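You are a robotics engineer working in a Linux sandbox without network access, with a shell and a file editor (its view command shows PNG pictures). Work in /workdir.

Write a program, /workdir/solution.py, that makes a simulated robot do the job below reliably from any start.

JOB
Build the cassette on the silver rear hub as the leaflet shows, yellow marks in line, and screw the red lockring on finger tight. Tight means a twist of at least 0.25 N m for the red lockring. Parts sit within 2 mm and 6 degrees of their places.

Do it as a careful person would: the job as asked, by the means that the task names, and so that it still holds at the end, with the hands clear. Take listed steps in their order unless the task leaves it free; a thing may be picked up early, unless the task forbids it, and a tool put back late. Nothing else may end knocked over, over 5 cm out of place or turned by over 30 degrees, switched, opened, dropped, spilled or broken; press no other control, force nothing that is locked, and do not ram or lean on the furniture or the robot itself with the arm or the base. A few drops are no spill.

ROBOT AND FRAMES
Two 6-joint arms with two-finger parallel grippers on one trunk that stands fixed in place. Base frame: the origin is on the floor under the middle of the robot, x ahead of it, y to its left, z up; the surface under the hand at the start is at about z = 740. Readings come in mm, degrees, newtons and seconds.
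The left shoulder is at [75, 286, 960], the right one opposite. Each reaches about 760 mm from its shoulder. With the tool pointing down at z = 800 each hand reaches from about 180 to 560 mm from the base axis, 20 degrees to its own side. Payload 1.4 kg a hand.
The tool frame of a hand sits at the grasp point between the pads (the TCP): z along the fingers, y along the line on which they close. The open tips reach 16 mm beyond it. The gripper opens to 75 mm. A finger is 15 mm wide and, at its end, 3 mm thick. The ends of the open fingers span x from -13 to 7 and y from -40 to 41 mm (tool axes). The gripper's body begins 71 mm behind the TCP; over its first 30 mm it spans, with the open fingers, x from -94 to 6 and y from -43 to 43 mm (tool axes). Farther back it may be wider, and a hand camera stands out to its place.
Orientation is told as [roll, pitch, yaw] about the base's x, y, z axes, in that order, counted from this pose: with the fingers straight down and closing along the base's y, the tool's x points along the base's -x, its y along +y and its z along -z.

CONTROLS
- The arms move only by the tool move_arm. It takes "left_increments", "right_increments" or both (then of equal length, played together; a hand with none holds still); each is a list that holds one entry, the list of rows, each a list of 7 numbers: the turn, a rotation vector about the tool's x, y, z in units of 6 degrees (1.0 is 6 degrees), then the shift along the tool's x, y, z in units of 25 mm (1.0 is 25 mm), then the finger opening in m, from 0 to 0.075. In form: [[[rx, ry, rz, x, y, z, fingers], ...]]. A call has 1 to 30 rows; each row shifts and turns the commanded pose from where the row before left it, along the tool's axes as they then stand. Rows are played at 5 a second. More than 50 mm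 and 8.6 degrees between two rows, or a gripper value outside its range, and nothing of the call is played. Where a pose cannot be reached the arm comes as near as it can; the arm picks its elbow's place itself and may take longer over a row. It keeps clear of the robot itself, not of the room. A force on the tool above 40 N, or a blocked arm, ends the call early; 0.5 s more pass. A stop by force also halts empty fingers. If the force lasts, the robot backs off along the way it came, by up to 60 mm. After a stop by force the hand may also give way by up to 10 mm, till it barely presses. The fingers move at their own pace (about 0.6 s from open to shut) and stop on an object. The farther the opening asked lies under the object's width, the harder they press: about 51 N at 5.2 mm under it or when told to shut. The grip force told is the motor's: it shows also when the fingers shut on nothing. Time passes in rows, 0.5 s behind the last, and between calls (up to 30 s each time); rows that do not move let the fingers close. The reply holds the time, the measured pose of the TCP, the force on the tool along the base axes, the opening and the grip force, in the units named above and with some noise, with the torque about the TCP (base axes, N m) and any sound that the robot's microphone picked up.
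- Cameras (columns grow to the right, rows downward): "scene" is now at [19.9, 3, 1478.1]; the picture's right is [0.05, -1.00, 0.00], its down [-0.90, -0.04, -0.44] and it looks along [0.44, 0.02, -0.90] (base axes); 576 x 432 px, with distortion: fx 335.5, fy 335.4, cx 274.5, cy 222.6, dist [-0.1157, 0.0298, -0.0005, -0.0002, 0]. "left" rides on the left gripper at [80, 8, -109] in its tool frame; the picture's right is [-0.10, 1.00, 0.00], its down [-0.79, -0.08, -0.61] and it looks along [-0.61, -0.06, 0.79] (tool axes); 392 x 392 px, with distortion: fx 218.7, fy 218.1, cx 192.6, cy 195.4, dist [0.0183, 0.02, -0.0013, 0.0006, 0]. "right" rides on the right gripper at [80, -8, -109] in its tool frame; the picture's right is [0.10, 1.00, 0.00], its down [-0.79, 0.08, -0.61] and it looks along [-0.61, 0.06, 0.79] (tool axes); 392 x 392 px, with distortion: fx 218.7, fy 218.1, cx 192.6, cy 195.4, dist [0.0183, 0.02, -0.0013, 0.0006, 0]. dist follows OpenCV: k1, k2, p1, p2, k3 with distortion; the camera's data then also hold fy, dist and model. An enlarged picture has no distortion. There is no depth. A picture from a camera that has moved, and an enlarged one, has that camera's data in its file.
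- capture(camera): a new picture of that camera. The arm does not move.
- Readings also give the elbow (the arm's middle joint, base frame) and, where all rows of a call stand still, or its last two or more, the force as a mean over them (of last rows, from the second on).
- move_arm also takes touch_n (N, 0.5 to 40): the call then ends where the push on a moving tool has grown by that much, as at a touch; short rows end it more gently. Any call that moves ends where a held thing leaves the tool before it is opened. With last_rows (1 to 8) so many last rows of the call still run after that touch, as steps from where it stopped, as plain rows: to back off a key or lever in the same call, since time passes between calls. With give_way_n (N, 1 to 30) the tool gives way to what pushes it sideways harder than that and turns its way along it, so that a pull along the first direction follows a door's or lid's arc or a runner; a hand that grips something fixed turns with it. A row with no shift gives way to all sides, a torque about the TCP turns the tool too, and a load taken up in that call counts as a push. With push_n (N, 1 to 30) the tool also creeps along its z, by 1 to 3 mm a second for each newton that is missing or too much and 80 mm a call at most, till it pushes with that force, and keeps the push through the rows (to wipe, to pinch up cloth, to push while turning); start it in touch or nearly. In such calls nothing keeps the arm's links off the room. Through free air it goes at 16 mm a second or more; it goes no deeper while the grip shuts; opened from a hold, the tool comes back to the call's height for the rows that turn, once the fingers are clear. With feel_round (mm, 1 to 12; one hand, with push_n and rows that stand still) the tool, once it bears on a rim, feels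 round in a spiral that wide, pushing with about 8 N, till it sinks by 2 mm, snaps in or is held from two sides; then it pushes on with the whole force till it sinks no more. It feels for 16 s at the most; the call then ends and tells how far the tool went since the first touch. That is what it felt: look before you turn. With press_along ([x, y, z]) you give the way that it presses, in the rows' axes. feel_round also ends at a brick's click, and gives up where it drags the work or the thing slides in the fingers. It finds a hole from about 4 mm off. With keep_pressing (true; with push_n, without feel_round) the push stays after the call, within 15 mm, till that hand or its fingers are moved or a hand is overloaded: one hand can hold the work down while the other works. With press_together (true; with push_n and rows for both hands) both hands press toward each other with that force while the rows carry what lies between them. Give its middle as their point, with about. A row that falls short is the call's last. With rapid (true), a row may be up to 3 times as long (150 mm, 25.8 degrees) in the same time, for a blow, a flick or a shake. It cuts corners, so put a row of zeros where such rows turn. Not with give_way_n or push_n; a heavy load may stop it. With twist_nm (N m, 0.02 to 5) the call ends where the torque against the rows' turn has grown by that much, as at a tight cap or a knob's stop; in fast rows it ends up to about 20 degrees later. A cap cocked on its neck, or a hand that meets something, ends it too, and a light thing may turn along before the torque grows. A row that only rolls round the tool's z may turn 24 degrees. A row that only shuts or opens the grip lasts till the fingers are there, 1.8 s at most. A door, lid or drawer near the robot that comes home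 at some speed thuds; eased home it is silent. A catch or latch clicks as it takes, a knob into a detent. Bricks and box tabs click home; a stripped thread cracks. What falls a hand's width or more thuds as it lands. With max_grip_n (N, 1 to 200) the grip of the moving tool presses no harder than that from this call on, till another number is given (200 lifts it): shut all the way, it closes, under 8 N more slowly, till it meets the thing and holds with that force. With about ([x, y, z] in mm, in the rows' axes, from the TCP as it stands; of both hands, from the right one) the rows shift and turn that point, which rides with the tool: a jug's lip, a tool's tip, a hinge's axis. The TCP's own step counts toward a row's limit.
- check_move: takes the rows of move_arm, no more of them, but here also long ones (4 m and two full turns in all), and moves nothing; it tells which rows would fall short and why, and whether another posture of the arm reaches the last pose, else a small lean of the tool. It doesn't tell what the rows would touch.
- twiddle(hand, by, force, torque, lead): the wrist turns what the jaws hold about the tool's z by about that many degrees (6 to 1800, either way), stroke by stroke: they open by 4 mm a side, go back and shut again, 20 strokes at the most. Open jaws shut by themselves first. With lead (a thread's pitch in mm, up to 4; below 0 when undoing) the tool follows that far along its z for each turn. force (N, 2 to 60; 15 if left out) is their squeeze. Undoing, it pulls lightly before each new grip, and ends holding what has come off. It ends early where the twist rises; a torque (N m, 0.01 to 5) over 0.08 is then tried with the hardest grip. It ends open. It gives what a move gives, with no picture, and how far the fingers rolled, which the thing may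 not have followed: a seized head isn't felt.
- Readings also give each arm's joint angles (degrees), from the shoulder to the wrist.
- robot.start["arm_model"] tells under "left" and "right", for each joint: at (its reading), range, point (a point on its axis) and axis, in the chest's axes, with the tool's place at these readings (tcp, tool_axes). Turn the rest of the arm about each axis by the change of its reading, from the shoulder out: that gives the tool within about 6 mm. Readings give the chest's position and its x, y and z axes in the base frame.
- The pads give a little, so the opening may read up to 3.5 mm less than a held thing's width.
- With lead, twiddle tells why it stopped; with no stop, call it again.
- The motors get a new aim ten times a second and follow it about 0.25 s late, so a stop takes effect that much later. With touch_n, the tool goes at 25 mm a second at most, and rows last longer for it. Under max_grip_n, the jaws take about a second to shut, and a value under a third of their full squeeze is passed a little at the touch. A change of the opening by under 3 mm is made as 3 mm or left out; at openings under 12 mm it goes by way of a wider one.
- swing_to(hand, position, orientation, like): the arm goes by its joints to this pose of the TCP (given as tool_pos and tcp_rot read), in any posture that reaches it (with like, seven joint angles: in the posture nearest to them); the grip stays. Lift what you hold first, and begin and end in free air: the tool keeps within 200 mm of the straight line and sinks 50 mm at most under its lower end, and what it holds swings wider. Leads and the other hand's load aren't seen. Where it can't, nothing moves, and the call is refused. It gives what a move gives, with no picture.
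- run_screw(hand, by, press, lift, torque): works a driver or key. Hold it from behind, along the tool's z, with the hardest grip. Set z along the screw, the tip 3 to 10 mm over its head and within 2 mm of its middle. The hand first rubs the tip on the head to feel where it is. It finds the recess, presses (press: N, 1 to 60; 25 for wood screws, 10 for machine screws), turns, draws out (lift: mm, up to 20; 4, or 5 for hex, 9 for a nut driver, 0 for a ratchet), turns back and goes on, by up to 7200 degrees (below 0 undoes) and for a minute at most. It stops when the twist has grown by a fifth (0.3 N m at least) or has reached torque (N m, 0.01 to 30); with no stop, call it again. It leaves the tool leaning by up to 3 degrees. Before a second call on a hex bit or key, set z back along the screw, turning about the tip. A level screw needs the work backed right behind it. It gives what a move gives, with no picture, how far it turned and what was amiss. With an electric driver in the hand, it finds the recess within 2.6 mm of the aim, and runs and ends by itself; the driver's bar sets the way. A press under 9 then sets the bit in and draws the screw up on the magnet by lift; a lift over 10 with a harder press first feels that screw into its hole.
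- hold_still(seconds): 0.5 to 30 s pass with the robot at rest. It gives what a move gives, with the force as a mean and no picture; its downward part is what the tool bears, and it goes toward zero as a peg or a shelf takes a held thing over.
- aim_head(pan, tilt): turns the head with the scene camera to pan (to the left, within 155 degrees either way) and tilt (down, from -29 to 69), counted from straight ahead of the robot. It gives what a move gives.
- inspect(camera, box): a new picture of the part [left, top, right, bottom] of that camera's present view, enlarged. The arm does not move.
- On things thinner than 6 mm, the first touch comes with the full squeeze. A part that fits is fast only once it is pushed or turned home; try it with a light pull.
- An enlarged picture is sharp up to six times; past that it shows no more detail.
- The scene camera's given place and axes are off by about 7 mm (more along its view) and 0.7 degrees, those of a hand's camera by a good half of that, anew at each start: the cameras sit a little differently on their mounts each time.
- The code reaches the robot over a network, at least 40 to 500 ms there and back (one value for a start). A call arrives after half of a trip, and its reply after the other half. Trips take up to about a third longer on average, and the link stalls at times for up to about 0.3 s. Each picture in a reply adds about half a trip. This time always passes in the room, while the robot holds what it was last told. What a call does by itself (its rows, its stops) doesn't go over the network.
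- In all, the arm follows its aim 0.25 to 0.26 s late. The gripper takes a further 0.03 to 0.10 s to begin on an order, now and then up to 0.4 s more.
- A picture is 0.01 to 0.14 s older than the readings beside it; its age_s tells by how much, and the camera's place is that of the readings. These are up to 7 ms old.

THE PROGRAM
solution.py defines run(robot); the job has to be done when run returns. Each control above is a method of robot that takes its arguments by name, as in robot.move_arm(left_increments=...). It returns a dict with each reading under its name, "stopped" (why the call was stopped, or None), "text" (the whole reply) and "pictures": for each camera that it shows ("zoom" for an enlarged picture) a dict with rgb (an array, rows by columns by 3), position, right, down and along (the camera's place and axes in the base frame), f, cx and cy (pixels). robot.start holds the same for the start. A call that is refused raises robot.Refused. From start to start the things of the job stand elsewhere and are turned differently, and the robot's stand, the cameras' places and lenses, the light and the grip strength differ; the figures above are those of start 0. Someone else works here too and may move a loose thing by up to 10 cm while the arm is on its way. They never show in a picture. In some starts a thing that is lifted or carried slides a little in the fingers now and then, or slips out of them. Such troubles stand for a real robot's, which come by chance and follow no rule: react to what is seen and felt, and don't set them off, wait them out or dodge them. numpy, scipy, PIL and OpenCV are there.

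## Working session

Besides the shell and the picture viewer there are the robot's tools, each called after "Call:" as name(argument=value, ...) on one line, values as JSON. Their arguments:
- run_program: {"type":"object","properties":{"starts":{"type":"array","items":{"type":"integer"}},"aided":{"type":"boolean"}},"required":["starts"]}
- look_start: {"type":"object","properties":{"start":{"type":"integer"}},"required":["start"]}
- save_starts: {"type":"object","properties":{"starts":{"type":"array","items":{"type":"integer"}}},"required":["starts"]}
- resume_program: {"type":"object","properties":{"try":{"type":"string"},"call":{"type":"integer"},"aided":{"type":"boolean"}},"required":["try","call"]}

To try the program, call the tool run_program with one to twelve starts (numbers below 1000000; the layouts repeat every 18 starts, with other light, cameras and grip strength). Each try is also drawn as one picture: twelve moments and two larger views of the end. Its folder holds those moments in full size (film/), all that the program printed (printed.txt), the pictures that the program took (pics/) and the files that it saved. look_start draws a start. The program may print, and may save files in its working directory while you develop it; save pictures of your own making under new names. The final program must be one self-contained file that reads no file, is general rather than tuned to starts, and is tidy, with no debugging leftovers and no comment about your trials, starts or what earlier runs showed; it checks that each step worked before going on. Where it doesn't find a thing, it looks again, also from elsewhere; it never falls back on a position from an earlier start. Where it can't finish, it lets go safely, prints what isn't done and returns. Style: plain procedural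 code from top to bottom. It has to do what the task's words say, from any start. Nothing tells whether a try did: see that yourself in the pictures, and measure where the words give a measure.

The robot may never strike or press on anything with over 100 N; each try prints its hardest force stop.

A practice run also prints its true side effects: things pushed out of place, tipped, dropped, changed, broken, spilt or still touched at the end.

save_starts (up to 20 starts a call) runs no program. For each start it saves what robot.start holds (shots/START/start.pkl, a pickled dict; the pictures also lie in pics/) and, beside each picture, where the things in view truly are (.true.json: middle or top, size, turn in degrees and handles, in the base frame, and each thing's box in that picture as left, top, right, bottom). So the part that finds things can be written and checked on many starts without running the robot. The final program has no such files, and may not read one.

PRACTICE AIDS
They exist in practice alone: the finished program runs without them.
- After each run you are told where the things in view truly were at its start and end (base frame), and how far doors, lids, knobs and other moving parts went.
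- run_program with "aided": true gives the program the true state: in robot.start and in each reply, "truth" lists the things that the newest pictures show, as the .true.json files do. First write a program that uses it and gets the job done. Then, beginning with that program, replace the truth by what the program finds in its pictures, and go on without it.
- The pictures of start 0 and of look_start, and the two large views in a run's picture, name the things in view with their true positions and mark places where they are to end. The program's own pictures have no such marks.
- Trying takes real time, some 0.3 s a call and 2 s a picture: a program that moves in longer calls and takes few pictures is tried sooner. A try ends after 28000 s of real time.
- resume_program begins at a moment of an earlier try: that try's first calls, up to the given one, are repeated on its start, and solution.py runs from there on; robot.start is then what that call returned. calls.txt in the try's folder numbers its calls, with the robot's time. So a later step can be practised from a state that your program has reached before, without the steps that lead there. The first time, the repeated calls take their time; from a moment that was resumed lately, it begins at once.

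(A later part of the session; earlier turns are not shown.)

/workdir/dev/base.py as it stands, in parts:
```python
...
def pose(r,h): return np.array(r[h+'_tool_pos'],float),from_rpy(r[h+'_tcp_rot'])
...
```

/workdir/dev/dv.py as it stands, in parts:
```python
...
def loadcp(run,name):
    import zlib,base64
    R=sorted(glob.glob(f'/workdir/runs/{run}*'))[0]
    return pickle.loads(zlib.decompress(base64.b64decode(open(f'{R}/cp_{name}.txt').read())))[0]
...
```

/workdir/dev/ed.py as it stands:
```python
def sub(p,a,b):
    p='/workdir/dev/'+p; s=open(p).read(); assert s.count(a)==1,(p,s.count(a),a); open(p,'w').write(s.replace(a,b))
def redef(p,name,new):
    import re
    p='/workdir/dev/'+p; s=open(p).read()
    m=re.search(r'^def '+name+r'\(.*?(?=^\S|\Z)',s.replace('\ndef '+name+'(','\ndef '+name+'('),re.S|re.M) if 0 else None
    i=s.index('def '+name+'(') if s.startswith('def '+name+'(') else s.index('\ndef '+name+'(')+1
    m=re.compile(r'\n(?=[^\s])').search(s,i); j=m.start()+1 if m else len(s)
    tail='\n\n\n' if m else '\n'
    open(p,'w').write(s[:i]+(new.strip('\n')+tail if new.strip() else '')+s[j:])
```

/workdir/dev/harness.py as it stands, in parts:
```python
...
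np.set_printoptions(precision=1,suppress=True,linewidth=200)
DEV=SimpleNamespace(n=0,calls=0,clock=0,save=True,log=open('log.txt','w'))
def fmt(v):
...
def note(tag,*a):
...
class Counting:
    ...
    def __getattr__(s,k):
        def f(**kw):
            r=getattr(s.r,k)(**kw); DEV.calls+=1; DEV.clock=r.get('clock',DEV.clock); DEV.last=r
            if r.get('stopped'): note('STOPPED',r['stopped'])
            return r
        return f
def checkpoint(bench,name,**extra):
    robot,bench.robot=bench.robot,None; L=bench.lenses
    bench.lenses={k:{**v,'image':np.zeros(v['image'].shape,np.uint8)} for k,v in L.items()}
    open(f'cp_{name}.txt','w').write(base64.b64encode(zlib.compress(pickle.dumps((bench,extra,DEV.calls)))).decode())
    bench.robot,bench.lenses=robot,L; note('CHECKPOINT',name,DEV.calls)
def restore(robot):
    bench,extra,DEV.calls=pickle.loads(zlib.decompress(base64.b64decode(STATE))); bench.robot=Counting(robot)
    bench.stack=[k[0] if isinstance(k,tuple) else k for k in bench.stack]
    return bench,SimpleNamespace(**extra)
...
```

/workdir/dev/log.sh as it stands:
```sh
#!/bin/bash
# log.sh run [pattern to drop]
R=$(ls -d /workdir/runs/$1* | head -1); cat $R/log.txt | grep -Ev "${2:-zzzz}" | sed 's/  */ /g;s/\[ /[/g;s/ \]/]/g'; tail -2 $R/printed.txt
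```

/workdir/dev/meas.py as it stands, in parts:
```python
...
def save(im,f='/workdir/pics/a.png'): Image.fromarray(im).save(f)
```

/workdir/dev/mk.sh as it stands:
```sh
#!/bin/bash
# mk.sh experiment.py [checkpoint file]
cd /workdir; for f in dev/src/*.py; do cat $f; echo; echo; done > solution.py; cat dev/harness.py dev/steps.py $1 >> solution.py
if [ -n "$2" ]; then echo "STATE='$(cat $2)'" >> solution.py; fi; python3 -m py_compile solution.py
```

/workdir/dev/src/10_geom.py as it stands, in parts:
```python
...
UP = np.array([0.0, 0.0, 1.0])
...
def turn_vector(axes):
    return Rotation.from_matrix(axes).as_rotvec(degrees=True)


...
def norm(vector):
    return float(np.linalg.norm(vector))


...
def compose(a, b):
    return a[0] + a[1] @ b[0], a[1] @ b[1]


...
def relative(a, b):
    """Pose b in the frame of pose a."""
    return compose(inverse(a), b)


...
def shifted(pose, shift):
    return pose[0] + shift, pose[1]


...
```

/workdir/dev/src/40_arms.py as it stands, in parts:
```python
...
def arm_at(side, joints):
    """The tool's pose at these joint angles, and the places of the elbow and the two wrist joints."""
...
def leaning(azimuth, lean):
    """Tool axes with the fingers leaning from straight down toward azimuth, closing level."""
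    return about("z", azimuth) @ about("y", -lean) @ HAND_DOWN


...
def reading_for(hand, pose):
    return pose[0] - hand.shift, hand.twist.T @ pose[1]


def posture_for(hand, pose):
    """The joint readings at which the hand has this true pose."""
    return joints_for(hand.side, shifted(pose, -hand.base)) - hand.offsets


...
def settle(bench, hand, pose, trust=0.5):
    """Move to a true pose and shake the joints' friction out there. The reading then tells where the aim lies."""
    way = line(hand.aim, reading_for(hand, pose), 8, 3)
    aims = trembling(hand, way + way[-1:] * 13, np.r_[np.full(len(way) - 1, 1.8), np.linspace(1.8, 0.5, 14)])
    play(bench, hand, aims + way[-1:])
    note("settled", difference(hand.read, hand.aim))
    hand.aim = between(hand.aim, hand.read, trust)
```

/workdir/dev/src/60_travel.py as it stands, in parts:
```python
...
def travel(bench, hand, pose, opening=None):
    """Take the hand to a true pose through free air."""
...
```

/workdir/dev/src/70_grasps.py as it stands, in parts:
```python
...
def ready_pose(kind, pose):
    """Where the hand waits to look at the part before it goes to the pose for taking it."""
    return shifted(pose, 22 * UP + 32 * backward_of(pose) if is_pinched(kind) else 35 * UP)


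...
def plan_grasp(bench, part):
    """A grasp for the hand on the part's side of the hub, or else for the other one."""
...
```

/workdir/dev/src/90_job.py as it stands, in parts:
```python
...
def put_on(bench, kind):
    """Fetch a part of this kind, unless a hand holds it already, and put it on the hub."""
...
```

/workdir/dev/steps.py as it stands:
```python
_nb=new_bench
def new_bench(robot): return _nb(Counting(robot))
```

```bash
cd /workdir; dev/log.sh 027_start13 'settled|found|CHECKP|TRUTH|\] mark' | tail -75
```

```text
[136 208s] close_in [-1.1 -0.7 -2.8 -0. 0.5 -2.1]
[138 211s] sight #65 0.88 [0.5 -0.2 0.6 -0. -0. -1.3]
[138 211s] close_in [0.4 -0.8 1.1 -0. 0.3 -1.2]
[140 216s] gripped 1.10
[141 218s] picked 1.10 [1. -0.6 -2.6]
[145 225s] held #67 0.90 [7.3 -4.2 -3.2 0.8 0.3 3.4]
[145 225s] on hub [-10.5 3.2 33.9] [-0.9 -0.7 4.1]
[148 230s] held #69 0.92 [-0.5 -0.4 -0.8 -0. 0.1 -0.1]
[148 230s] on hub [0.9 0.8 17.1] [-0.1 -0.6 0.2]
[151 234s] held #71 0.89 [-0.4 -0.2 0.7 -0.1 0.1 -0.]
[151 234s] on hub [0.8 0.4 1.7] [-0.1 -0.3 -0.]
[152 239s] lower -8 [0.7 0.1 -11.2] [-0. -0.5 0.1] [-0.5 -0.6 -1.8]
[153 243s] lower -22.20 [0.3 -0.5 -21.] [0.1 0.7 -0.] [-0.2 -0.5 -1.1]
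[155 243s] held #73 0.85 [-0.2 -0.4 -0.5 0.2 -0.1 -0.1]
[155 243s] on hub [0.5 -0.1 -21.4] [-0.1 0.8 -0.1]
[159 247s] seated #75 0.76 [0.4 -0.1 0.8] [0.2 -0. -0.1]
[159 247s] PART spacer right [15.3 38. 0.4] 0.00
[161 254s] hub scene #76 0.87 [0.1 0.1 -0.1 0.1 -0.1 -0.]
[162 254s] hub hand #77 0.80 [-0.6 0.3 2.1 -0.7 0.3 0.3]
[163 254s] hub hand #78 0.80 [0.1 -0.1 -0.1 0. 0. -0.]
[165 260s] sight #79 0.86 [-0.8 0.1 3.2 0.2 -0.3 0.]
[167 264s] sight #80 0.85 [-0.2 -0.1 0.3 -0.1 0.1 0.]
[169 266s] sight #81 0.74 [0.3 -0.7 0.3 -0. 0.2 0.]
[169 266s] close_in [-2.2 -1.9 -6.8 -0.2 0.3 0.]
[171 266s] sight #82 0.78 [0.1 -0. -0. -0. -0.1 -0.]
[171 266s] close_in [-2.2 -1.9 -6.8 -0.2 0.3 0.]
[173 267s] sight #83 0.78 [0. 0.1 -0. 0. -0. -0.]
[173 267s] close_in [-2.2 -1.9 -6.9 -0.2 0.2 0.]
[175 268s] sight #84 0.72 [-0. -0. 0. 0. 0. -0.]
[175 268s] close_in [-2.2 -1.9 -6.9 -0.2 0.3 0.]
[177 269s] sight #85 0.74 [0. 0. -0. -0. -0. -0.]
[177 269s] close_in [-2.2 -1.9 -6.9 -0.2 0.2 0.]
[179 270s] sight #86 0.77 [-0. -0. 0.1 -0. 0.1 0.]
[179 270s] close_in [-2.2 -1.9 -18.9 -0.3 0.3 0.]
[181 271s] sight #87 0.75 [0.1 0.1 -0. 0. -0.1 -0.]
[181 271s] close_in [-2.2 -1.9 -18.9 -0.2 0.2 0.]
[183 272s] sight #88 0.77 [-0. -0. 0. -0. 0. 0.]
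[183 272s] close_in [-2.2 -1.9 -18.9 -0.3 0.2 0.]
[185 273s] sight #89 0.75 [0. 0. 0. 0. -0.1 -0.]
[185 273s] close_in [-2.2 -1.9 -18.9 -0.2 0.2 0.]
[187 274s] sight #90 0.75 [-0. -0. 0. -0. 0. 0.]
[187 274s] close_in [-2.2 -1.9 -18.9 -0.3 0.2 0.]
[188 276s] gripped 0.00
[190 279s] TROUBLE the fingers missed the spacer
[220 298s] survey 12 [437.1 97.4 879.5] 179.99 748.77
[220 298s] PART spacer right [15.4 38. 0.4] 0.00
[222 309s] hub scene #91 0.87 [-0.2 0.1 0. 0. 0. 0.]
[223 309s] hub hand #92 0.81 [-1. -1.3 2.1 -0.8 0.3 0.1]
[224 309s] hub hand #93 0.82 [-0.1 -0.1 -0.2 0.1 0. -0.]
[226 316s] sight #94 0.87 [-1. 0. 2.2 0. -0.1 0.]
[228 320s] sight #95 0.83 [0.8 -0.5 0.2 0.1 0. -0.]
[230 321s] sight #96 0.80 [-0.7 0.4 0.1 -0. -0.1 -0.]
[230 321s] close_in [-4.2 -2.3 -7.2 -0.4 0.2 0.1]
[232 322s] sight #97 0.73 [-0.4 0.4 0.2 0. 0. 0.]
[232 322s] close_in [-3. -0.8 -6. -0.2 0.1 0.1]
[234 323s] sight #98 0.71 [0. -0. 0. -0.1 -0.1 0.]
[234 323s] close_in [-3.1 -0.8 -6. -0.3 0. 0.1]
[236 324s] sight #99 0.72 [-0. -0. 0. -0. 0. 0.]
[236 324s] close_in [-3.1 -0.8 -5.9 -0.3 0. 0.1]
[238 324s] sight #100 0.73 [0.1 0.1 -0.1 0.1 0. -0.]
[238 324s] close_in [-3. -0.8 -6.1 -0.3 0.1 0.1]
[240 325s] sight #101 0.72 [-0. -0. 0. 0. -0. -0.]
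[240 325s] close_in [-3. -0.8 -18. -0.2 0. 0.1]
[242 326s] sight #102 0.74 [0. 0. -0. 0. 0. 0.]
[242 326s] close_in [-3. -0.8 -18.1 -0.2 0.1 0.1]
[244 327s] sight #103 0.77 [-0. -0. 0. -0. -0. -0.]
[244 327s] close_in [-3. -0.8 -18.1 -0.2 0. 0.1]
[246 328s] sight #104 0.71 [-0.1 -0. 0.1 -0.1 -0. 0.]
[246 328s] close_in [-3.1 -0.8 -18. -0.3 0. 0.1]
[248 329s] sight #105 0.74 [0. 0. -0. -0. -0. -0.]
[248 329s] close_in [-3.1 -0.8 -18. -0.3 0. 0.1]
[249 331s] gripped 0.00
[251 334s] TROUBLE the fingers missed the spacer
Looking again, because the fingers missed the spacer.
Not finished: the fingers missed the spacer.
```

```bash
cd /workdir && dev/log.sh 027_start0 'settled|found|CHECKP|TRUTH|\] mark|hub hand' | awk '/PART 24/{p=1} p' | head -120
```

```text
[121 204s] PART 24 left [15.2 8.8 0.9] 2.00
[123 212s] hub scene #54 0.86 [0.1 -0. -0.2 0. 0. 0.2]
[127 218s] sight #57 0.93 [1.3 -1. -2.3 0.5 0.5 -0.4]
[129 223s] sight #58 0.92 [0.4 2. -0.1 -0. -0.1 0.3]
[131 228s] sight #59 0.87 [-0.2 -0.3 -0.1 -0.1 -0. -0.]
[131 228s] close_in [0.7 0.1 -1. -0.2 0.1 -0.]
[133 232s] sight #60 0.88 [-0.3 -0.6 -0.2 -0. 0. -0.1]
[133 232s] close_in [-0.7 -0. -0.8 0.2 0.7 -0.2]
[135 237s] gripped 1.20
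[136 239s] picked 1.20 [-1.3 -0.4 -2.3]
[139 242s] held #62 0.90 [11.2 2.4 0.2 0.3 0.5 -0.3]
[139 242s] on hub [-13.5 -4.7 34.4] [-0.8 -1.2 -0.6]
[142 248s] held #64 0.91 [-0.5 -0.4 -1. 0. 0.1 -0.1]
[142 248s] on hub [0.2 -0.6 14.7] [-0.5 -0.5 0.]
[145 252s] held #66 0.90 [-0.3 0.2 0.2 -0. 0. 0.]
[145 252s] on hub [0.9 0.1 3.2] [-0.2 -0.1 -0.2]
[148 257s] held #68 0.91 [0.2 0.1 -0. -0.1 0. 0.]
[148 257s] on hub [1.1 -0.1 1.9] [-0.2 -0.1 -0.1]
[151 261s] held #70 0.90 [-0.7 -0.9 0.1 0. 0.1 -0.1]
[151 261s] on hub [0.3 0.3 2.2] [-0.1 -0. -0.1]
[152 267s] lower -8 [-1.9 0.9 0.4] [1.1 0.5 0.2] [-0.6 1.6 1.5]
[153 269s] lower -8 [-3.3 0.4 0.4] [1.5 0.6 0.8] [0.7 -3. -1.4]
[154 271s] lower -8 [-2.6 5.2 1.] [1.4 0.7 0.4] [1.6 -3.6 -1.7]
[156 271s] held #72 0.92 [1. 1.8 0.1 -0.1 -0.3 0.3]
[156 271s] on hub [-3.7 3.4 1.1] [1.6 1. 0.7]
[159 276s] held #74 0.92 [-1. -2. 0.1 0.1 0.1 -0.4]
[159 276s] on hub [2.2 1.9 3.6] [-0. -0.1 -0.2]
[162 280s] held #76 0.90 [0.4 0.6 -0.6 -0. 0.1 0.2]
[162 280s] on hub [0.8 0.5 2.5] [-0.1 -0.3 0.]
[165 284s] held #78 0.90 [-0.3 -0. 0.2 0. 0.1 -0.]
[165 284s] on hub [0.5 -0.1 3.1] [-0. -0.1 -0.1]
[166 290s] lower -8 [0.1 0.7 1.8] [1.1 0.5 0.3] [0.3 0.1 -0.2]
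[167 292s] lower -8 [-2.3 2.8 2.5] [1.5 0.8 0.5] [1.5 -1.8 -0.5]
[168 294s] lower -8 [-2.2 5.6 3.] [1.6 1. 0.4] [1.7 -3.7 -1.5]
[170 294s] held #80 0.92 [0.7 1.2 0. -0.1 -0.3 0.2]
[170 294s] on hub [-2.8 4.4 3.] [1.7 1.2 0.7]
[173 298s] held #82 0.89 [-0.2 -0.6 0.4 0. 0.1 -0.3]
[173 298s] on hub [2. 1.8 5.5] [0.2 0.2 -0.1]
[176 303s] held #84 0.91 [-0.9 -1. -0.4 0. 0.1 -0.1]
[176 303s] on hub [1.4 1.8 4.2] [0.1 0.1 -0.1]
[179 307s] held #86 0.92 [0.7 0.6 0.1 0.1 -0. 0.1]
[179 307s] on hub [0. -1. 4.3] [-0.1 0.1 0.3]
[182 312s] held #88 0.87 [-0.4 -0.4 0.2 -0.1 0. -0.1]
[182 312s] on hub [0.6 0.7 3.5] [0. -0. -0.2]
[183 318s] lower -8 [-0.6 2. 0.1] [0.9 0.3 -0.3] [0. 0.7 1.7]
[184 319s] lower -8 [-1.7 1.6 0.4] [1.1 0.6 0.6] [0.8 -1.4 -0.4]
[185 321s] lower -8 [-0.8 4.4 0.7] [1.5 0.5 0.4] [0.5 -2. -0.4]
[187 321s] held #90 0.90 [0.5 1.4 0.4 0.1 -0.7 0.2]
[187 321s] on hub [-1.3 3.1 1.1] [1.5 1.2 0.6]
[187 321s] TROUBLE the 24-tooth sprocket doesn't go onto the splines
[217 348s] survey 12 [426.2 -9.1 877.8] -179.60 745.51
[219 362s] hub scene #91 0.87 [-0.1 -0. 0.1 0. 0. -0.]
[225 373s] held #95 0.89 [1.7 8.7 -0.9 0.3 0.9 9.9]
[225 373s] on hub [-4.3 -13.5 37.3] [-0.2 -0.7 10.6]
[228 379s] held #97 0.93 [-0.4 -0.3 1. 0.1 0.3 -0.1]
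[228 379s] on hub [-2. -2.5 17.3] [-0.7 -0.4 0.]
[231 381s] held #99 0.94 [0. 0.6 0.3 -0. 0. 0.1]
[231 381s] on hub [-0.7 -3.3 8.3] [-0.4 -0.4 0.2]
[234 382s] held #101 0.93 [0.9 0.3 -0.4 -0. 0.1 0.1]
[234 382s] on hub [1.4 -2.2 8.3] [-0.3 -0.4 0.2]
[237 384s] held #103 0.92 [-0. -0.1 -0.3 -0. -0. -0.1]
[237 384s] on hub [5.6 -1.5 10.5] [0.6 0. 0.6]
[240 386s] held #105 0.92 [-0.2 0.1 0.4 -0. -0. -0.]
[240 386s] on hub [6.5 -1. 10.5] [0.6 0.1 0.6]
[243 388s] held #107 0.93 [-0. -0. -0. 0. 0. 0.1]
[243 388s] on hub [6.6 -0.4 9.2] [0.6 -0.1 0.3]
[246 390s] held #109 0.92 [-0.1 0. 0.2 -0. -0. -0.]
[246 390s] on hub [6.6 -0.4 9.2] [0.6 -0.1 0.3]
[247 392s] lower -8 [6.7 -0.5 9.4] [0.6 -0.1 0.3] [0.2 -0.8 -0.9]
[248 393s] lower -8 [7.6 -1.9 8.8] [0.8 -0.3 0.5] [-0.5 0.1 -1.6]
[249 394s] lower -8 [6.5 -0.4 11.1] [1.2 -0. 1.5] [-0.9 1.6 0.8]
[251 394s] held #111 0.92 [-0. -0.2 -0.1 0. -0. -0.1]
[251 394s] on hub [6.5 -0.2 11.1] [1.1 0. 1.4]
[254 398s] held #113 0.93 [-1.2 -1.4 -0.4 0. 0. -0.2]
[254 398s] on hub [7.8 0.5 17.3] [0.5 -0.3 1.6]
[257 403s] held #115 0.91 [0.9 0.7 0.3 -0. -0.1 0.2]
[257 403s] on hub [2.3 -2. 10.5] [0.1 -0.1 1.]
[260 405s] held #117 0.94 [-1.1 -0.7 0.2 -0. 0.1 -0.2]
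[260 405s] on hub [2.6 -0.3 9.5] [0.5 -0. 0.4]
[263 407s] held #119 0.94 [1.5 1.3 -0.3 0.1 -0. 0.2]
[263 407s] on hub [2.6 -0.3 9.4] [0.5 0. 0.4]
[266 408s] held #121 0.91 [0.5 0.2 0. -0. 0.1 0.]
[266 408s] on hub [3.1 -0.9 7.6] [0.5 -0.3 0.5]
[269 410s] held #123 0.92 [0.1 -0.1 -0.3 0. -0. 0.]
[269 410s] on hub [4.8 -1.9 7.6] [0.4 -0.3 0.6]
[270 412s] lower -8 [5.1 -2.3 7.6] [0.4 -0.3 0.7] [1.1 -0.6 -1.6]
[271 413s] lower -8 [8.5 -1.2 7.3] [0.2 -0.4 0.4] [0. 0. 0.6]
[272 414s] lower -8 [7.2 -0.7 11.3] [0.9 -0. 1.5] [0.1 1. 1.5]
[274 414s] held #125 0.90 [-0.2 -0. 0.2 -0.2 -0. 0.]
[274 414s] on hub [7.5 -0.7 11.5] [1. 0. 1.5]
[277 419s] held #127 0.91 [-0.9 -1. -0.4 0.2 -0.1 -0.2]
[277 419s] on hub [9.2 -0.7 15.9] [-0.1 -0.3 1.6]
[280 424s] held #129 0.90 [0.1 0.3 0.2 -0. 0. 0.1]
[280 424s] on hub [4. -0.3 12.2] [0.3 -0.1 0.8]
[283 425s] held #131 0.91 [-0.6 -0.7 0.3 -0.1 0. -0.2]
[283 425s] on hub [4.1 -0.4 8.7] [0.2 -0.1 0.7]
[286 427s] held #133 0.91 [0.3 0.1 -0.1 -0. -0. 0.]
[286 427s] on hub [4.1 -0.3 8.8] [0.2 -0.1 0.7]
[289 429s] held #135 0.91 [0.2 0.5 0. 0. -0. 0.1]
[289 429s] on hub [3.9 0.7 10.4] [0.9 0.2 0.4]
[292 431s] held #137 0.89 [0.7 0.8 -0.3 0.1 -0. 0.]
[292 431s] on hub [4.3 -0.4 10.4] [0.9 0.2 0.4]
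[293 432s] lower -8 [5.7 -2.6 5.8] [0.4 -0.5 0.4] [0.8 -0.2 -1.3]
[294 434s] lower -8 [5.6 -4. 6.8] [0.4 -0.5 0.8] [-1. 1. 1.2]
[295 435s] lower -8 [6.2 -2.7 8.5] [1. -0.2 1.6] [-0.2 1.8 1.]
[297 435s] held #139 0.89 [0.3 -0. 0.1 -0. 0. 0.]
[297 435s] on hub [5.9 -2.7 8.7] [1. -0.2 1.6]
[297 435s] TROUBLE the 24-tooth sprocket doesn't go onto the splines
Looking again, because the 24-tooth sprocket doesn't go onto the splines.
Not finished: the 24-tooth sprocket doesn't go onto the splines.
```

```bash
cd /workdir && ls runs/027_start13 | grep -v fit_ ; sed -n '165,172p' runs/027_start13/calls.txt | cut -c1-900; echo; sed -n '229,238p' runs/027_start0/calls.txt | cut -c1-600
```

```text
calls.txt
cp_0_0.txt
cp_1_0.txt
cp_2_0.txt
cp_3_0.txt
cp_3_1.txt
film
film.png
fit
log.txt
pairs.txt
pics
printed.txt
solution.py
165 260.3 s inspect
166 264.3 s move_arm
167 264.3 s inspect
168 265.6 s move_arm
169 265.7 s inspect
170 266.5 s move_arm
171 266.6 s inspect
172 267.4 s move_arm

229 380.7 s move_arm
230 380.9 s inspect
231 381.2 s inspect
232 382.5 s move_arm
233 382.7 s inspect
234 383.0 s inspect
235 384.3 s move_arm
236 384.5 s inspect
237 384.8 s inspect
238 386.1 s move_arm
```

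View /workdir/runs/027_start13/film.png

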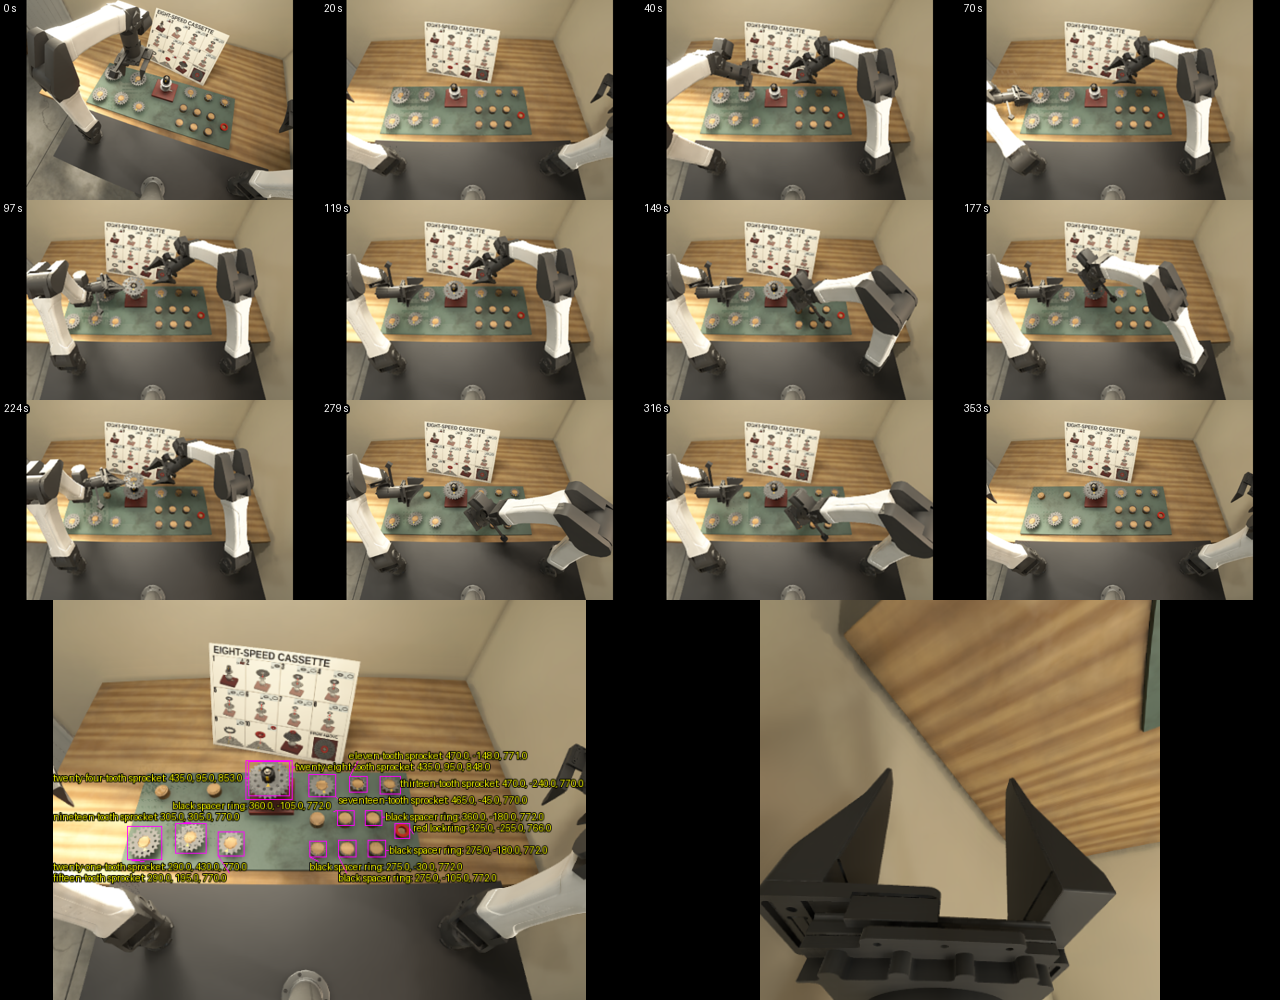

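```bash
cd /workdir && grep CHECKP runs/027_start13/log.txt runs/027_start0/log.txt; python3 - <<'E'
import sys; sys.path.insert(0,'dev')
from ed import *
sub('harness.py',"            if r.get('stopped'): note('STOPPED',r['stopped'])\n","            if r.get('stopped'): note('STOPPED',r['stopped'])\n            if k=='move_arm':\n                t=r['text']; i=t.find('clock'); h=' '.join(t[:i].split())\n                j=[l for l in t[i:].split('\\n') if l.strip() and not l.startswith(('clock','left_','right_','chest','head'))]\n                print(DEV.calls,h,j,file=DEV.texts,flush=True)\n")
sub('harness.py',"log=open('log.txt','w'))","log=open('log.txt','w'),texts=open('texts.txt','w'))")
E
cat > dev/x1.py <<'E'
def run(robot):
    bench,x=restore(robot)
    part=min([p for p in bench.parts if p.kind=='spacer'],key=lambda part: norm(part.pose[0] - bench.hub[0]))
    grasp=plan_grasp(bench,part); hand=grasp.hand
    target=compose(part.pose,grasp.take)
    print(target, posture_for(hand,target))
    travel(bench, hand, shifted(ready_pose(part.kind, target), 15 * UP), 59)
    settle(bench, hand, ready_pose(part.kind, target), trust=0.8)
    print(DEV.last['text'])
    sh,ro=relative(hand.aim,reading_for(hand,target))
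    r=robot.check_move(right_increments=[[[float(v) for v in (*turn_vector(ro) / 6, *sh / 25, .059)]]])
    print(r.keys(), r['text'])
    settle(bench, hand, target)
    print(DEV.last['text'],DEV.last.keys(),DEV.last['stopped'])
E
dev/mk.sh dev/x1.py runs/027_start13/cp_3_0.txt
```

```text
runs/027_start13/log.txt:[8 13s] CHECKPOINT 0_0 8
runs/027_start13/log.txt:[81 112s] CHECKPOINT 1_0 81
runs/027_start13/log.txt:[124 182s] CHECKPOINT 2_0 124
runs/027_start13/log.txt:[159 247s] CHECKPOINT 3_0 159
runs/027_start13/log.txt:[191 279s] CHECKPOINT 3_1 191
runs/027_start0/log.txt:[8 17s] CHECKPOINT 0_0 8
runs/027_start0/log.txt:[79 126s] CHECKPOINT 1_0 79
runs/027_start0/log.txt:[121 204s] CHECKPOINT 2_0 121
runs/027_start0/log.txt:[188 321s] CHECKPOINT 2_1 188
```

Call:
resume_program(try="027_start13", call=159)

```text
start 13: the program ran to its end; ended at 258 s after 4 calls; force stops 0; side effects: none; picture: runs/028_start13/film.png
truly, at the start (base frame, mm): twenty-eight-tooth sprocket middle [450.0, 420.0, 770.0], turned -78.0 degrees; black spacer ring middle [275.0, -30.0, 772.0], turned -90.0 degrees; twenty-four-tooth sprocket middle [455.0, 265.0, 770.0], turned -105.0 degrees; black spacer ring middle [275.0, -105.0, 772.0], turned -90.0 degrees; twenty-one-tooth sprocket middle [290.0, 430.0, 770.0], turned -70.0 degrees; black spacer ring middle [275.0, -180.0, 772.0], turned -90.0 degrees; nineteen-tooth sprocket middle [305.0, 305.0, 770.0], turned -98.0 degrees; black spacer ring middle [360.0, -30.0, 772.0], turned -90.0 degrees; seventeen-tooth sprocket middle [465.0, -45.0, 770.0], turned -76.0 degrees; black spacer ring middle [360.0, -105.0, 772.0], turned -90.0 degrees; fifteen-tooth sprocket middle [290.0, 195.0, 770.0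], turned -108.0 degrees; black spacer ring middle [360.0, -180.0, 772.0], turned -90.0 degrees; thirteen-tooth sprocket middle [470.0, -240.0, 770.0], turned -81.0 degrees; eleven-tooth sprocket middle [470.0, -148.0, 771.0], turned -102.0 degrees; red lockring middle [325.0, -255.0, 766.0], turned -90.0 degrees; silver rear hub middle [435.0, 95.0, 819.0], turned -90.0 degrees
truly, at the end (base frame, mm): twenty-eight-tooth sprocket middle [435.0, 95.0, 848.0], turned -90.0 degrees; black spacer ring middle [275.0, -30.0, 772.0], turned -90.0 degrees; twenty-four-tooth sprocket middle [435.0, 95.0, 853.0], turned -90.0 degrees; black spacer ring middle [275.0, -105.0, 772.0], turned -90.0 degrees; twenty-one-tooth sprocket middle [290.0, 430.0, 770.0], turned -70.0 degrees; black spacer ring middle [275.0, -180.0, 772.0], turned -90.0 degrees; nineteen-tooth sprocket middle [305.0, 305.0, 770.0], turned -98.0 degrees; black spacer ring middle [435.0, 95.0, 850.0], turned -92.0 degrees; seventeen-tooth sprocket middle [465.0, -45.0, 770.0], turned -76.0 degrees; black spacer ring middle [360.0, -105.0, 772.0], turned -90.0 degrees; fifteen-tooth sprocket middle [290.0, 195.0, 770.0], turned -108.0 degrees; thirteen-tooth sprocket middle [470.0, -240.0, 770.0], turned -81.0 degrees; eleven-tooth sprocket middle [470.0, -148.0, 771.0], turned -102.0 degrees; silver rear hub middle [435.0, 95.0, 819.0], turned -90.0 degrees; cassette job board middle [375.0, 95.0, 756.0], turned -90.0 degrees; cassette leaflet middle [688.0, 76.0, 873.0], turned -102.0 degrees
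(array([273.3, -30.1, 783. ]), array([[-0.7, -0.6,  0.4],
       [-0.6,  0.8,  0.3],
       [-0.5,  0. , -0.9]])) [ 52.4  19.7 135.3  -3.2  96.3   9.2]
clock: 256.4
left_tool_pos: [418.8, 174.0, 855.0]
left_tcp_rot: [-85.3, 1.5, 18.0]
left_wrist_force: [1.3, -0.5, -1.0]
left_torque: [0.02, 0.01, 0.06]
left_width: 8.4
left_grip_force: 0.2
left_joint angles: [-7.4, 47.1, 0.0, 130.1, -62.8, 11.5, 67.5]
left_elbow: [271.8, 327.1, 1140.0]
right_tool_pos: [277.6, -36.3, 814.0]
right_tcp_rot: [-1.2, -28.8, 41.9]
right_wrist_force: [0.1, -0.2, -0.6]
right_torque: [0.01, -0.01, 0.02]
right_width: 58.5
right_grip_force: 0.0
right_joint angles: [52.3, 13.3, 0.0, 133.0, 5.5, 96.2, 9.2]
right_elbow: [109.0, -236.0, 1216.8]
right joints allow a turn about the tool's z of: [110.0, -70.0]
chest position: [0.0, -0.1, 960.1]
chest axes: [[1.0, 0.0, 0.0], [0.0, 1.0, 0.0], [0.0, 0.0, 1.0]]
head pan, tilt: [-0.1, 62.0]
dict_keys(['stopped', 'text', 'every row is in reach', 'pictures']) every row is in reach
clock: 257.6
left_tool_pos: [418.7, 174.0, 855.0]
left_tcp_rot: [-85.3, 1.5, 18.0]
left_wrist_force: [1.6, -0.2, -0.4]
left_torque: [-0.02, -0.01, 0.04]
left_width: 8.4
left_grip_force: 0.0
left_joint angles: [-7.4, 47.1, 0.0, 130.1, -62.8, 11.5, 67.5]
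left_elbow: [271.8, 327.1, 1140.0]
right_tool_pos: [278.4, -35.3, 800.5]
right_tcp_rot: [-1.1, -28.7, 41.9]
right_wrist_force: [1.2, 1.5, 4.8]
right_torque: [-0.56, 0.66, -0.01]
right_width: 58.5
right_grip_force: 0.1
right_joint angles: [52.3, 15.9, 0.0, 133.7, 2.1, 96.1, 9.1]
right_elbow: [117.0, -227.1, 1214.1]
right hand out of reach, approached as far as the arm can: row 3 (row 3: the arm would meet the robot's body; short by 6.0 mm and 1.0 degrees)
right joints allow a turn about the tool's z of: [0.0, -70.0]
chest position: [0.0, -0.1, 960.1]
chest axes: [[1.0, 0.0, 0.0], [0.0, 1.0, 0.0], [0.0, 0.0, 1.0]]
head pan, tilt: [-0.1, 62.0] dict_keys(['stopped', 'text', 'clock', 'left_tool_pos', 'left_tcp_rot', 'left_wrist_force', 'left_torque', 'left_width', 'left_grip_force', 'left_joint angles', 'left_elbow', 'right_tool_pos', 'right_tcp_rot', 'right_wrist_force', 'right_torque', 'right_width', 'right_grip_force', 'right_joint angles', 'right_elbow', 'right hand out of reach, approached as far as the arm can', "right joints allow a turn about the tool's z of", 'chest position', 'chest axes', 'head pan, tilt', 'pictures']) None
```

```bash
cd /workdir && ls runs/027_start13/film runs/028_start13/film; python3 - <<'E'
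from PIL import Image
import glob
fs=sorted(glob.glob('runs/027_start13/film/*'))
ims=[Image.open(fs[i]).convert('RGB') for i in (6,7,9,3)]
print([i.size for i in ims])
W=Image.new('RGB',(1500,1100))
for k,(im,box) in enumerate(zip(ims,[(250,120,500,320),(200,80,450,280),(230,170,480,370),(0,130,250,330)])):
    s=im.size[0]/576
    W.paste(im.crop([int(b*s) for b in box]).resize((750,550),Image.LANCZOS).point(lambda v:int(255*(v/255)**.6)),(750*(k%2),550*(k//2)))
W.save('pics/a.png')
E
```

```text
runs/027_start13/film:
00_0s.png
01_20s.png
02_40s.png
03_70s.png
04_97s.png
05_119s.png
06_149s.png
07_177s.png
08_224s.png
09_279s.png
10_316s.png
11_353s.png

runs/028_start13/film:
00_0s.png
01_18s.png
02_40s.png
03_54s.png
04_77s.png
05_97s.png
06_119s.png
07_141s.png
08_167s.png
09_188s.png
10_224s.png
11_258s.png
[(640, 400), (640, 400), (640, 400), (640, 400)]
```

View /workdir/pics/a.png

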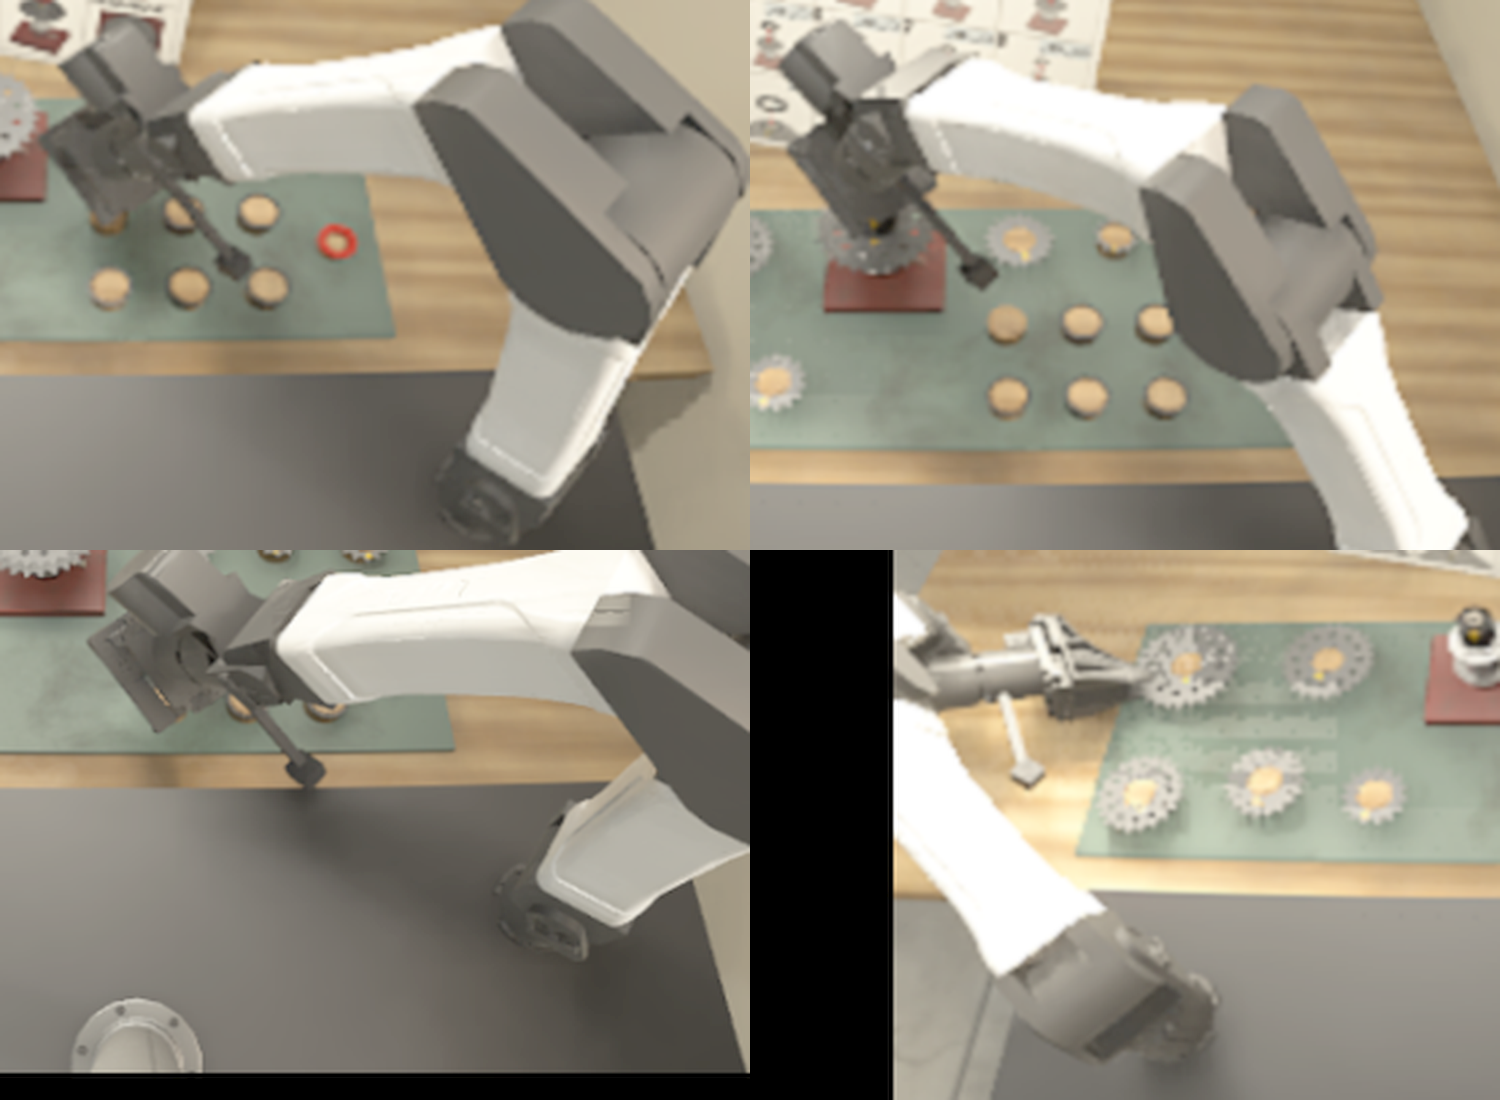

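```bash
cd /workdir && cat > dev/x1.py <<'E'
def probe(robot,hand,poses):
    rows=[];a=hand.aim
    for p in poses:
        sh,ro=relative(a,p); a=p
        rows.append([float(v) for v in (*turn_vector(ro) / 6, *sh / 25, .075)])
    return robot.check_move(**{hand.name+'_increments':[rows]})['text']
def run(robot):
    bench,x=restore(robot)
    hand=bench.hands['right']
    f=open('probe.txt','w')
    def ok(p):
        t=probe(robot,hand,[p]); print(p[0],t,file=f,flush=True); return 'every row is in reach' in t, t
    # fingertips down onto the deck: top height
    for y in (-100,):
        for x in (120,150,165,180,195):
            ax=leaning(90,0)
            res=[]
            for z in range(940,880,-6):
                o,t=ok((np.array([x,y,z],float),ax)); res.append('.' if o else ('B' if 'body' in t else 'x'))
            print('tips',x,y,''.join(res))
    ax=leaning(0,0)
    for z in range(800,690,-10):
        res=[]
        for x in range(290,235,-5):
            o,t=ok((np.array([x,-100,z],float),ax)); res.append('.' if o else ('B' if 'body' in t else 'x'))
        print('cam',z,''.join(res))
    print(t)
E
dev/mk.sh dev/x1.py runs/027_start13/cp_3_0.txt
```

```text
(no output)
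```

Call:
resume_program(try="027_start13", call=159)

```text
start 13: the program ran to its end; ended at 255 s after 171 calls; force stops 0; side effects: none; picture: runs/029_start13/film.png
truly, at the start (base frame, mm): twenty-eight-tooth sprocket middle [450.0, 420.0, 770.0], turned -78.0 degrees; black spacer ring middle [275.0, -30.0, 772.0], turned -90.0 degrees; twenty-four-tooth sprocket middle [455.0, 265.0, 770.0], turned -105.0 degrees; black spacer ring middle [275.0, -105.0, 772.0], turned -90.0 degrees; twenty-one-tooth sprocket middle [290.0, 430.0, 770.0], turned -70.0 degrees; black spacer ring middle [275.0, -180.0, 772.0], turned -90.0 degrees; nineteen-tooth sprocket middle [305.0, 305.0, 770.0], turned -98.0 degrees; black spacer ring middle [360.0, -30.0, 772.0], turned -90.0 degrees; seventeen-tooth sprocket middle [465.0, -45.0, 770.0], turned -76.0 degrees; black spacer ring middle [360.0, -105.0, 772.0], turned -90.0 degrees; fifteen-tooth sprocket middle [290.0, 195.0, 770.0], turned -108.0 degrees; black spacer ring middle [360.0, -180.0, 772.0], turned -90.0 degrees; thirteen-tooth sprocket middle [470.0, -240.0, 770.0], turned -81.0 degrees; eleven-tooth sprocket middle [470.0, -148.0, 771.0], turned -102.0 degrees; red lockring middle [325.0, -255.0, 766.0], turned -90.0 degrees; silver rear hub middle [435.0, 95.0, 819.0], turned -90.0 degrees
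truly, at the end (base frame, mm): twenty-eight-tooth sprocket middle [435.0, 95.0, 848.0], turned -90.0 degrees; black spacer ring middle [275.0, -30.0, 772.0], turned -90.0 degrees; twenty-four-tooth sprocket middle [435.0, 95.0, 853.0], turned -90.0 degrees; black spacer ring middle [275.0, -105.0, 772.0], turned -90.0 degrees; twenty-one-tooth sprocket middle [290.0, 430.0, 770.0], turned -70.0 degrees; black spacer ring middle [275.0, -180.0, 772.0], turned -90.0 degrees; nineteen-tooth sprocket middle [305.0, 305.0, 770.0], turned -98.0 degrees; black spacer ring middle [435.0, 95.0, 850.0], turned -92.0 degrees; seventeen-tooth sprocket middle [465.0, -45.0, 770.0], turned -76.0 degrees; black spacer ring middle [360.0, -105.0, 772.0], turned -90.0 degrees; fifteen-tooth sprocket middle [290.0, 195.0, 770.0], turned -108.0 degrees; black spacer ring middle [360.0, -180.0, 772.0], turned -90.0 degrees; thirteen-tooth sprocket middle [470.0, -240.0, 770.0], turned -81.0 degrees; eleven-tooth sprocket middle [470.0, -148.0, 771.0], turned -102.0 degrees; red lockring middle [325.0, -255.0, 766.0], turned -90.0 degrees; silver rear hub middle [435.0, 95.0, 819.0], turned -90.0 degrees
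tips 120 -100 ..........
tips 150 -100 ..........
tips 165 -100 ..........
tips 180 -100 ..........
tips 195 -100 ..........
cam 800 ...........
cam 790 ...........
cam 780 ...........
cam 770 ...........
cam 760 ...........
cam 750 .........BB
cam 740 .......BBBB
cam 730 ......BBBBB
cam 720 ......BBBBB
cam 710 ......BBBBB
cam 700 ......BBBBB
right hand would fall short: row 1 (row 1: the arm would meet the robot's body; short by 30.0 mm and 7.0 degrees; no clear posture reaches the last pose from here; it does with the tool turned by [0.0, 15.0, 0.0] degrees about the base axes)
```

```bash
cd /workdir && cat > dev/x1.py <<'E'
def probe(robot,hand,poses):
    rows=[];a=hand.aim
    for p in poses:
        sh,ro=relative(a,p); a=p
        rows.append([float(v) for v in (*turn_vector(ro) / 6, *sh / 25, .059)])
    return robot.check_move(**{hand.name+'_increments':[rows]})['text']
def run(robot):
    bench,x=restore(robot)
    hand=bench.hands['right']
    def ok(p):
        t=probe(robot,hand,[p]); return 'every row is in reach' in t, t
    def bis(f,a,b):
        if not ok(f(a))[0]: return 'start bad'
        o,t=ok(f(b))
        if o: return 'all ok'
        while abs(a-b)>1:
            m=(a+b)/2; o,u=ok(f(m))
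            if o: a=m
            else: b=m; t=u
        return a,'body' in t
    for x,y in ((120,-100),(140,-100),(150,-100),(160,-100),(170,-100)):
        print('tips top',x,y,bis(lambda z:(np.array([x,y,z],float),leaning(70,0)),900,800))
    print('tips front',bis(lambda x:(np.array([x,-100,800],float),leaning(90,0)),260,120))
    print('cam top',bis(lambda z:(np.array([200,-100,z],float),leaning(0,0)),800,700))
    print('cam front',bis(lambda x:(np.array([x,-100,700],float),leaning(0,0)),300,200))
    print('cam front 42 29',bis(lambda x:(np.array([x,-35,760],float),leaning(42,29)),330,200))
    print('cam top 42 29',bis(lambda z:(np.array([240,-35,z],float),leaning(42,29)),900,700))
    for y in (-480,-520,-560,-600): print('side',y,bis(lambda z:(np.array([100,y,z],float),leaning(-80,0)),900,800))
    print(hand.offsets,hand.base,bench.hands['left'].offsets,bench.hands['left'].base)
E
dev/mk.sh dev/x1.py runs/027_start13/cp_3_0.txt; python3 - <<'E'
import sys; sys.path.insert(0,'/workdir/dev')
from dv import *
b=loadcp('027_start0','2_0')
part=[p for p in b.parts if p.kind==24][0]
g=plan_grasp(b,part); h=g.hand
for j in g.postures:
    p,(e,pj,w)=arm_at(h.side,j+h.offsets); print(j,'tcp',p[0],'cam',compose(p,h.mount)[0],'wrist',w,'pj',pj)
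print(h.offsets,h.base)
E
```

```text
[ 64.44  50.99 117.65 -68.96 158.18 -83.3 ] tcp [396.29  -6.13 880.51] cam [273.67  70.67 890.69] wrist [234.84 -65.03 887.99] pj [203.14   1.16 897.45]
[ 64.44  44.03 119.06 -63.4  158.18 -83.3 ] tcp [396.29  -6.13 915.51] cam [273.67  70.67 925.69] wrist [234.84 -65.03 922.99] pj [203.14   1.16 932.45]
[ 64.44  55.43 116.25 -71.99 158.18 -83.3 ] tcp [396.29  -6.13 858.81] cam [273.67  70.67 868.99] wrist [234.84 -65.03 866.29] pj [203.14   1.16 875.75]
[ 69.08  53.99 119.23 -71.49 162.76 -81.15] tcp [362.44  -9.22 859.15] cam [239.81  67.59 869.33] wrist [200.99 -68.12 866.63] pj [174.87   0.06 878.71]
[ 33.06  34.85 149.04 -49.15 106.3  -74.79] tcp [417.58 175.76 771.23] cam [348.5  276.6  849.33] wrist [284.55 154.07 878.13] pj [238.73 183.85 928.03]
[ 36.09  25.71 156.36 -46.64 108.52 -72.62] tcp [386.04 181.2  793.23] cam [316.97 282.04 871.33] wrist [253.02 159.52 900.13] pj [209.33 191.32 950.69]
[ 33.06  17.13 149.19 -31.58 106.3  -74.79] tcp [417.58 175.76 831.23] cam [348.5  276.6  909.33] wrist [284.55 154.07 938.13] pj [238.73 183.85 988.03]
[-0.04 -0.01  0.22 -2.54  1.29  0.21] [-18.82  -7.47  -0.92]
```

Call:
resume_program(try="027_start13", call=159)

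```text
start 13: the program ran to its end; ended at 253 s after 129 calls; force stops 0; side effects: none; picture: runs/030_start13/film.png
truly, at the start (base frame, mm): twenty-eight-tooth sprocket middle [450.0, 420.0, 770.0], turned -78.0 degrees; black spacer ring middle [275.0, -30.0, 772.0], turned -90.0 degrees; twenty-four-tooth sprocket middle [455.0, 265.0, 770.0], turned -105.0 degrees; black spacer ring middle [275.0, -105.0, 772.0], turned -90.0 degrees; twenty-one-tooth sprocket middle [290.0, 430.0, 770.0], turned -70.0 degrees; black spacer ring middle [275.0, -180.0, 772.0], turned -90.0 degrees; nineteen-tooth sprocket middle [305.0, 305.0, 770.0], turned -98.0 degrees; black spacer ring middle [360.0, -30.0, 772.0], turned -90.0 degrees; seventeen-tooth sprocket middle [465.0, -45.0, 770.0], turned -76.0 degrees; black spacer ring middle [360.0, -105.0, 772.0], turned -90.0 degrees; fifteen-tooth sprocket middle [290.0, 195.0, 770.0], turned -108.0 degrees; black spacer ring middle [360.0, -180.0, 772.0], turned -90.0 degrees; thirteen-tooth sprocket middle [470.0, -240.0, 770.0], turned -81.0 degrees; eleven-tooth sprocket middle [470.0, -148.0, 771.0], turned -102.0 degrees; red lockring middle [325.0, -255.0, 766.0], turned -90.0 degrees; silver rear hub middle [435.0, 95.0, 819.0], turned -90.0 degrees
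truly, at the end (base frame, mm): twenty-eight-tooth sprocket middle [435.0, 95.0, 848.0], turned -90.0 degrees; black spacer ring middle [275.0, -30.0, 772.0], turned -90.0 degrees; twenty-four-tooth sprocket middle [435.0, 95.0, 853.0], turned -90.0 degrees; black spacer ring middle [275.0, -105.0, 772.0], turned -90.0 degrees; twenty-one-tooth sprocket middle [290.0, 430.0, 770.0], turned -70.0 degrees; black spacer ring middle [275.0, -180.0, 772.0], turned -90.0 degrees; nineteen-tooth sprocket middle [305.0, 305.0, 770.0], turned -98.0 degrees; black spacer ring middle [435.0, 95.0, 850.0], turned -92.0 degrees; seventeen-tooth sprocket middle [465.0, -45.0, 770.0], turned -76.0 degrees; black spacer ring middle [360.0, -105.0, 772.0], turned -90.0 degrees; fifteen-tooth sprocket middle [290.0, 195.0, 770.0], turned -108.0 degrees; black spacer ring middle [360.0, -180.0, 772.0], turned -90.0 degrees; thirteen-tooth sprocket middle [470.0, -240.0, 770.0], turned -81.0 degrees; eleven-tooth sprocket middle [470.0, -148.0, 771.0], turned -102.0 degrees; red lockring middle [325.0, -255.0, 766.0], turned -90.0 degrees; silver rear hub middle [435.0, 95.0, 819.0], turned -90.0 degrees
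tips top 120 -100 (875.0, True)
tips top 140 -100 (874.21875, True)
tips top 150 -100 (874.21875, True)
tips top 160 -100 (874.21875, True)
tips top 170 -100 (874.21875, True)
tips front (223.90625, True)
cam top (753.125, True)
cam front (263.28125, True)
cam front 42 29 (271.6015625, True)
cam top 42 29 (807.8125, True)
side -480 (869.53125, True)
side -520 (864.84375, True)
side -560 (859.375, True)
side -600 (852.34375, True)
[ 0.1  0.6 -0.3 -1.6  0.1  2.1] [-6.7 -0.7  3.8] [-0.3 -0.4  0.3 -3.2 -1.8  1.5] [-9.4  5.4  0.7]
```

```bash
cd /workdir && cat > dev/x1.py <<'E'
def run(robot):
    bench,x=restore(robot)
    try: put_on(bench,24)
    except Trouble as t: print(t)
E
dev/mk.sh dev/x1.py runs/027_start0/cp_2_0.txt
```

```text
(no output)
```

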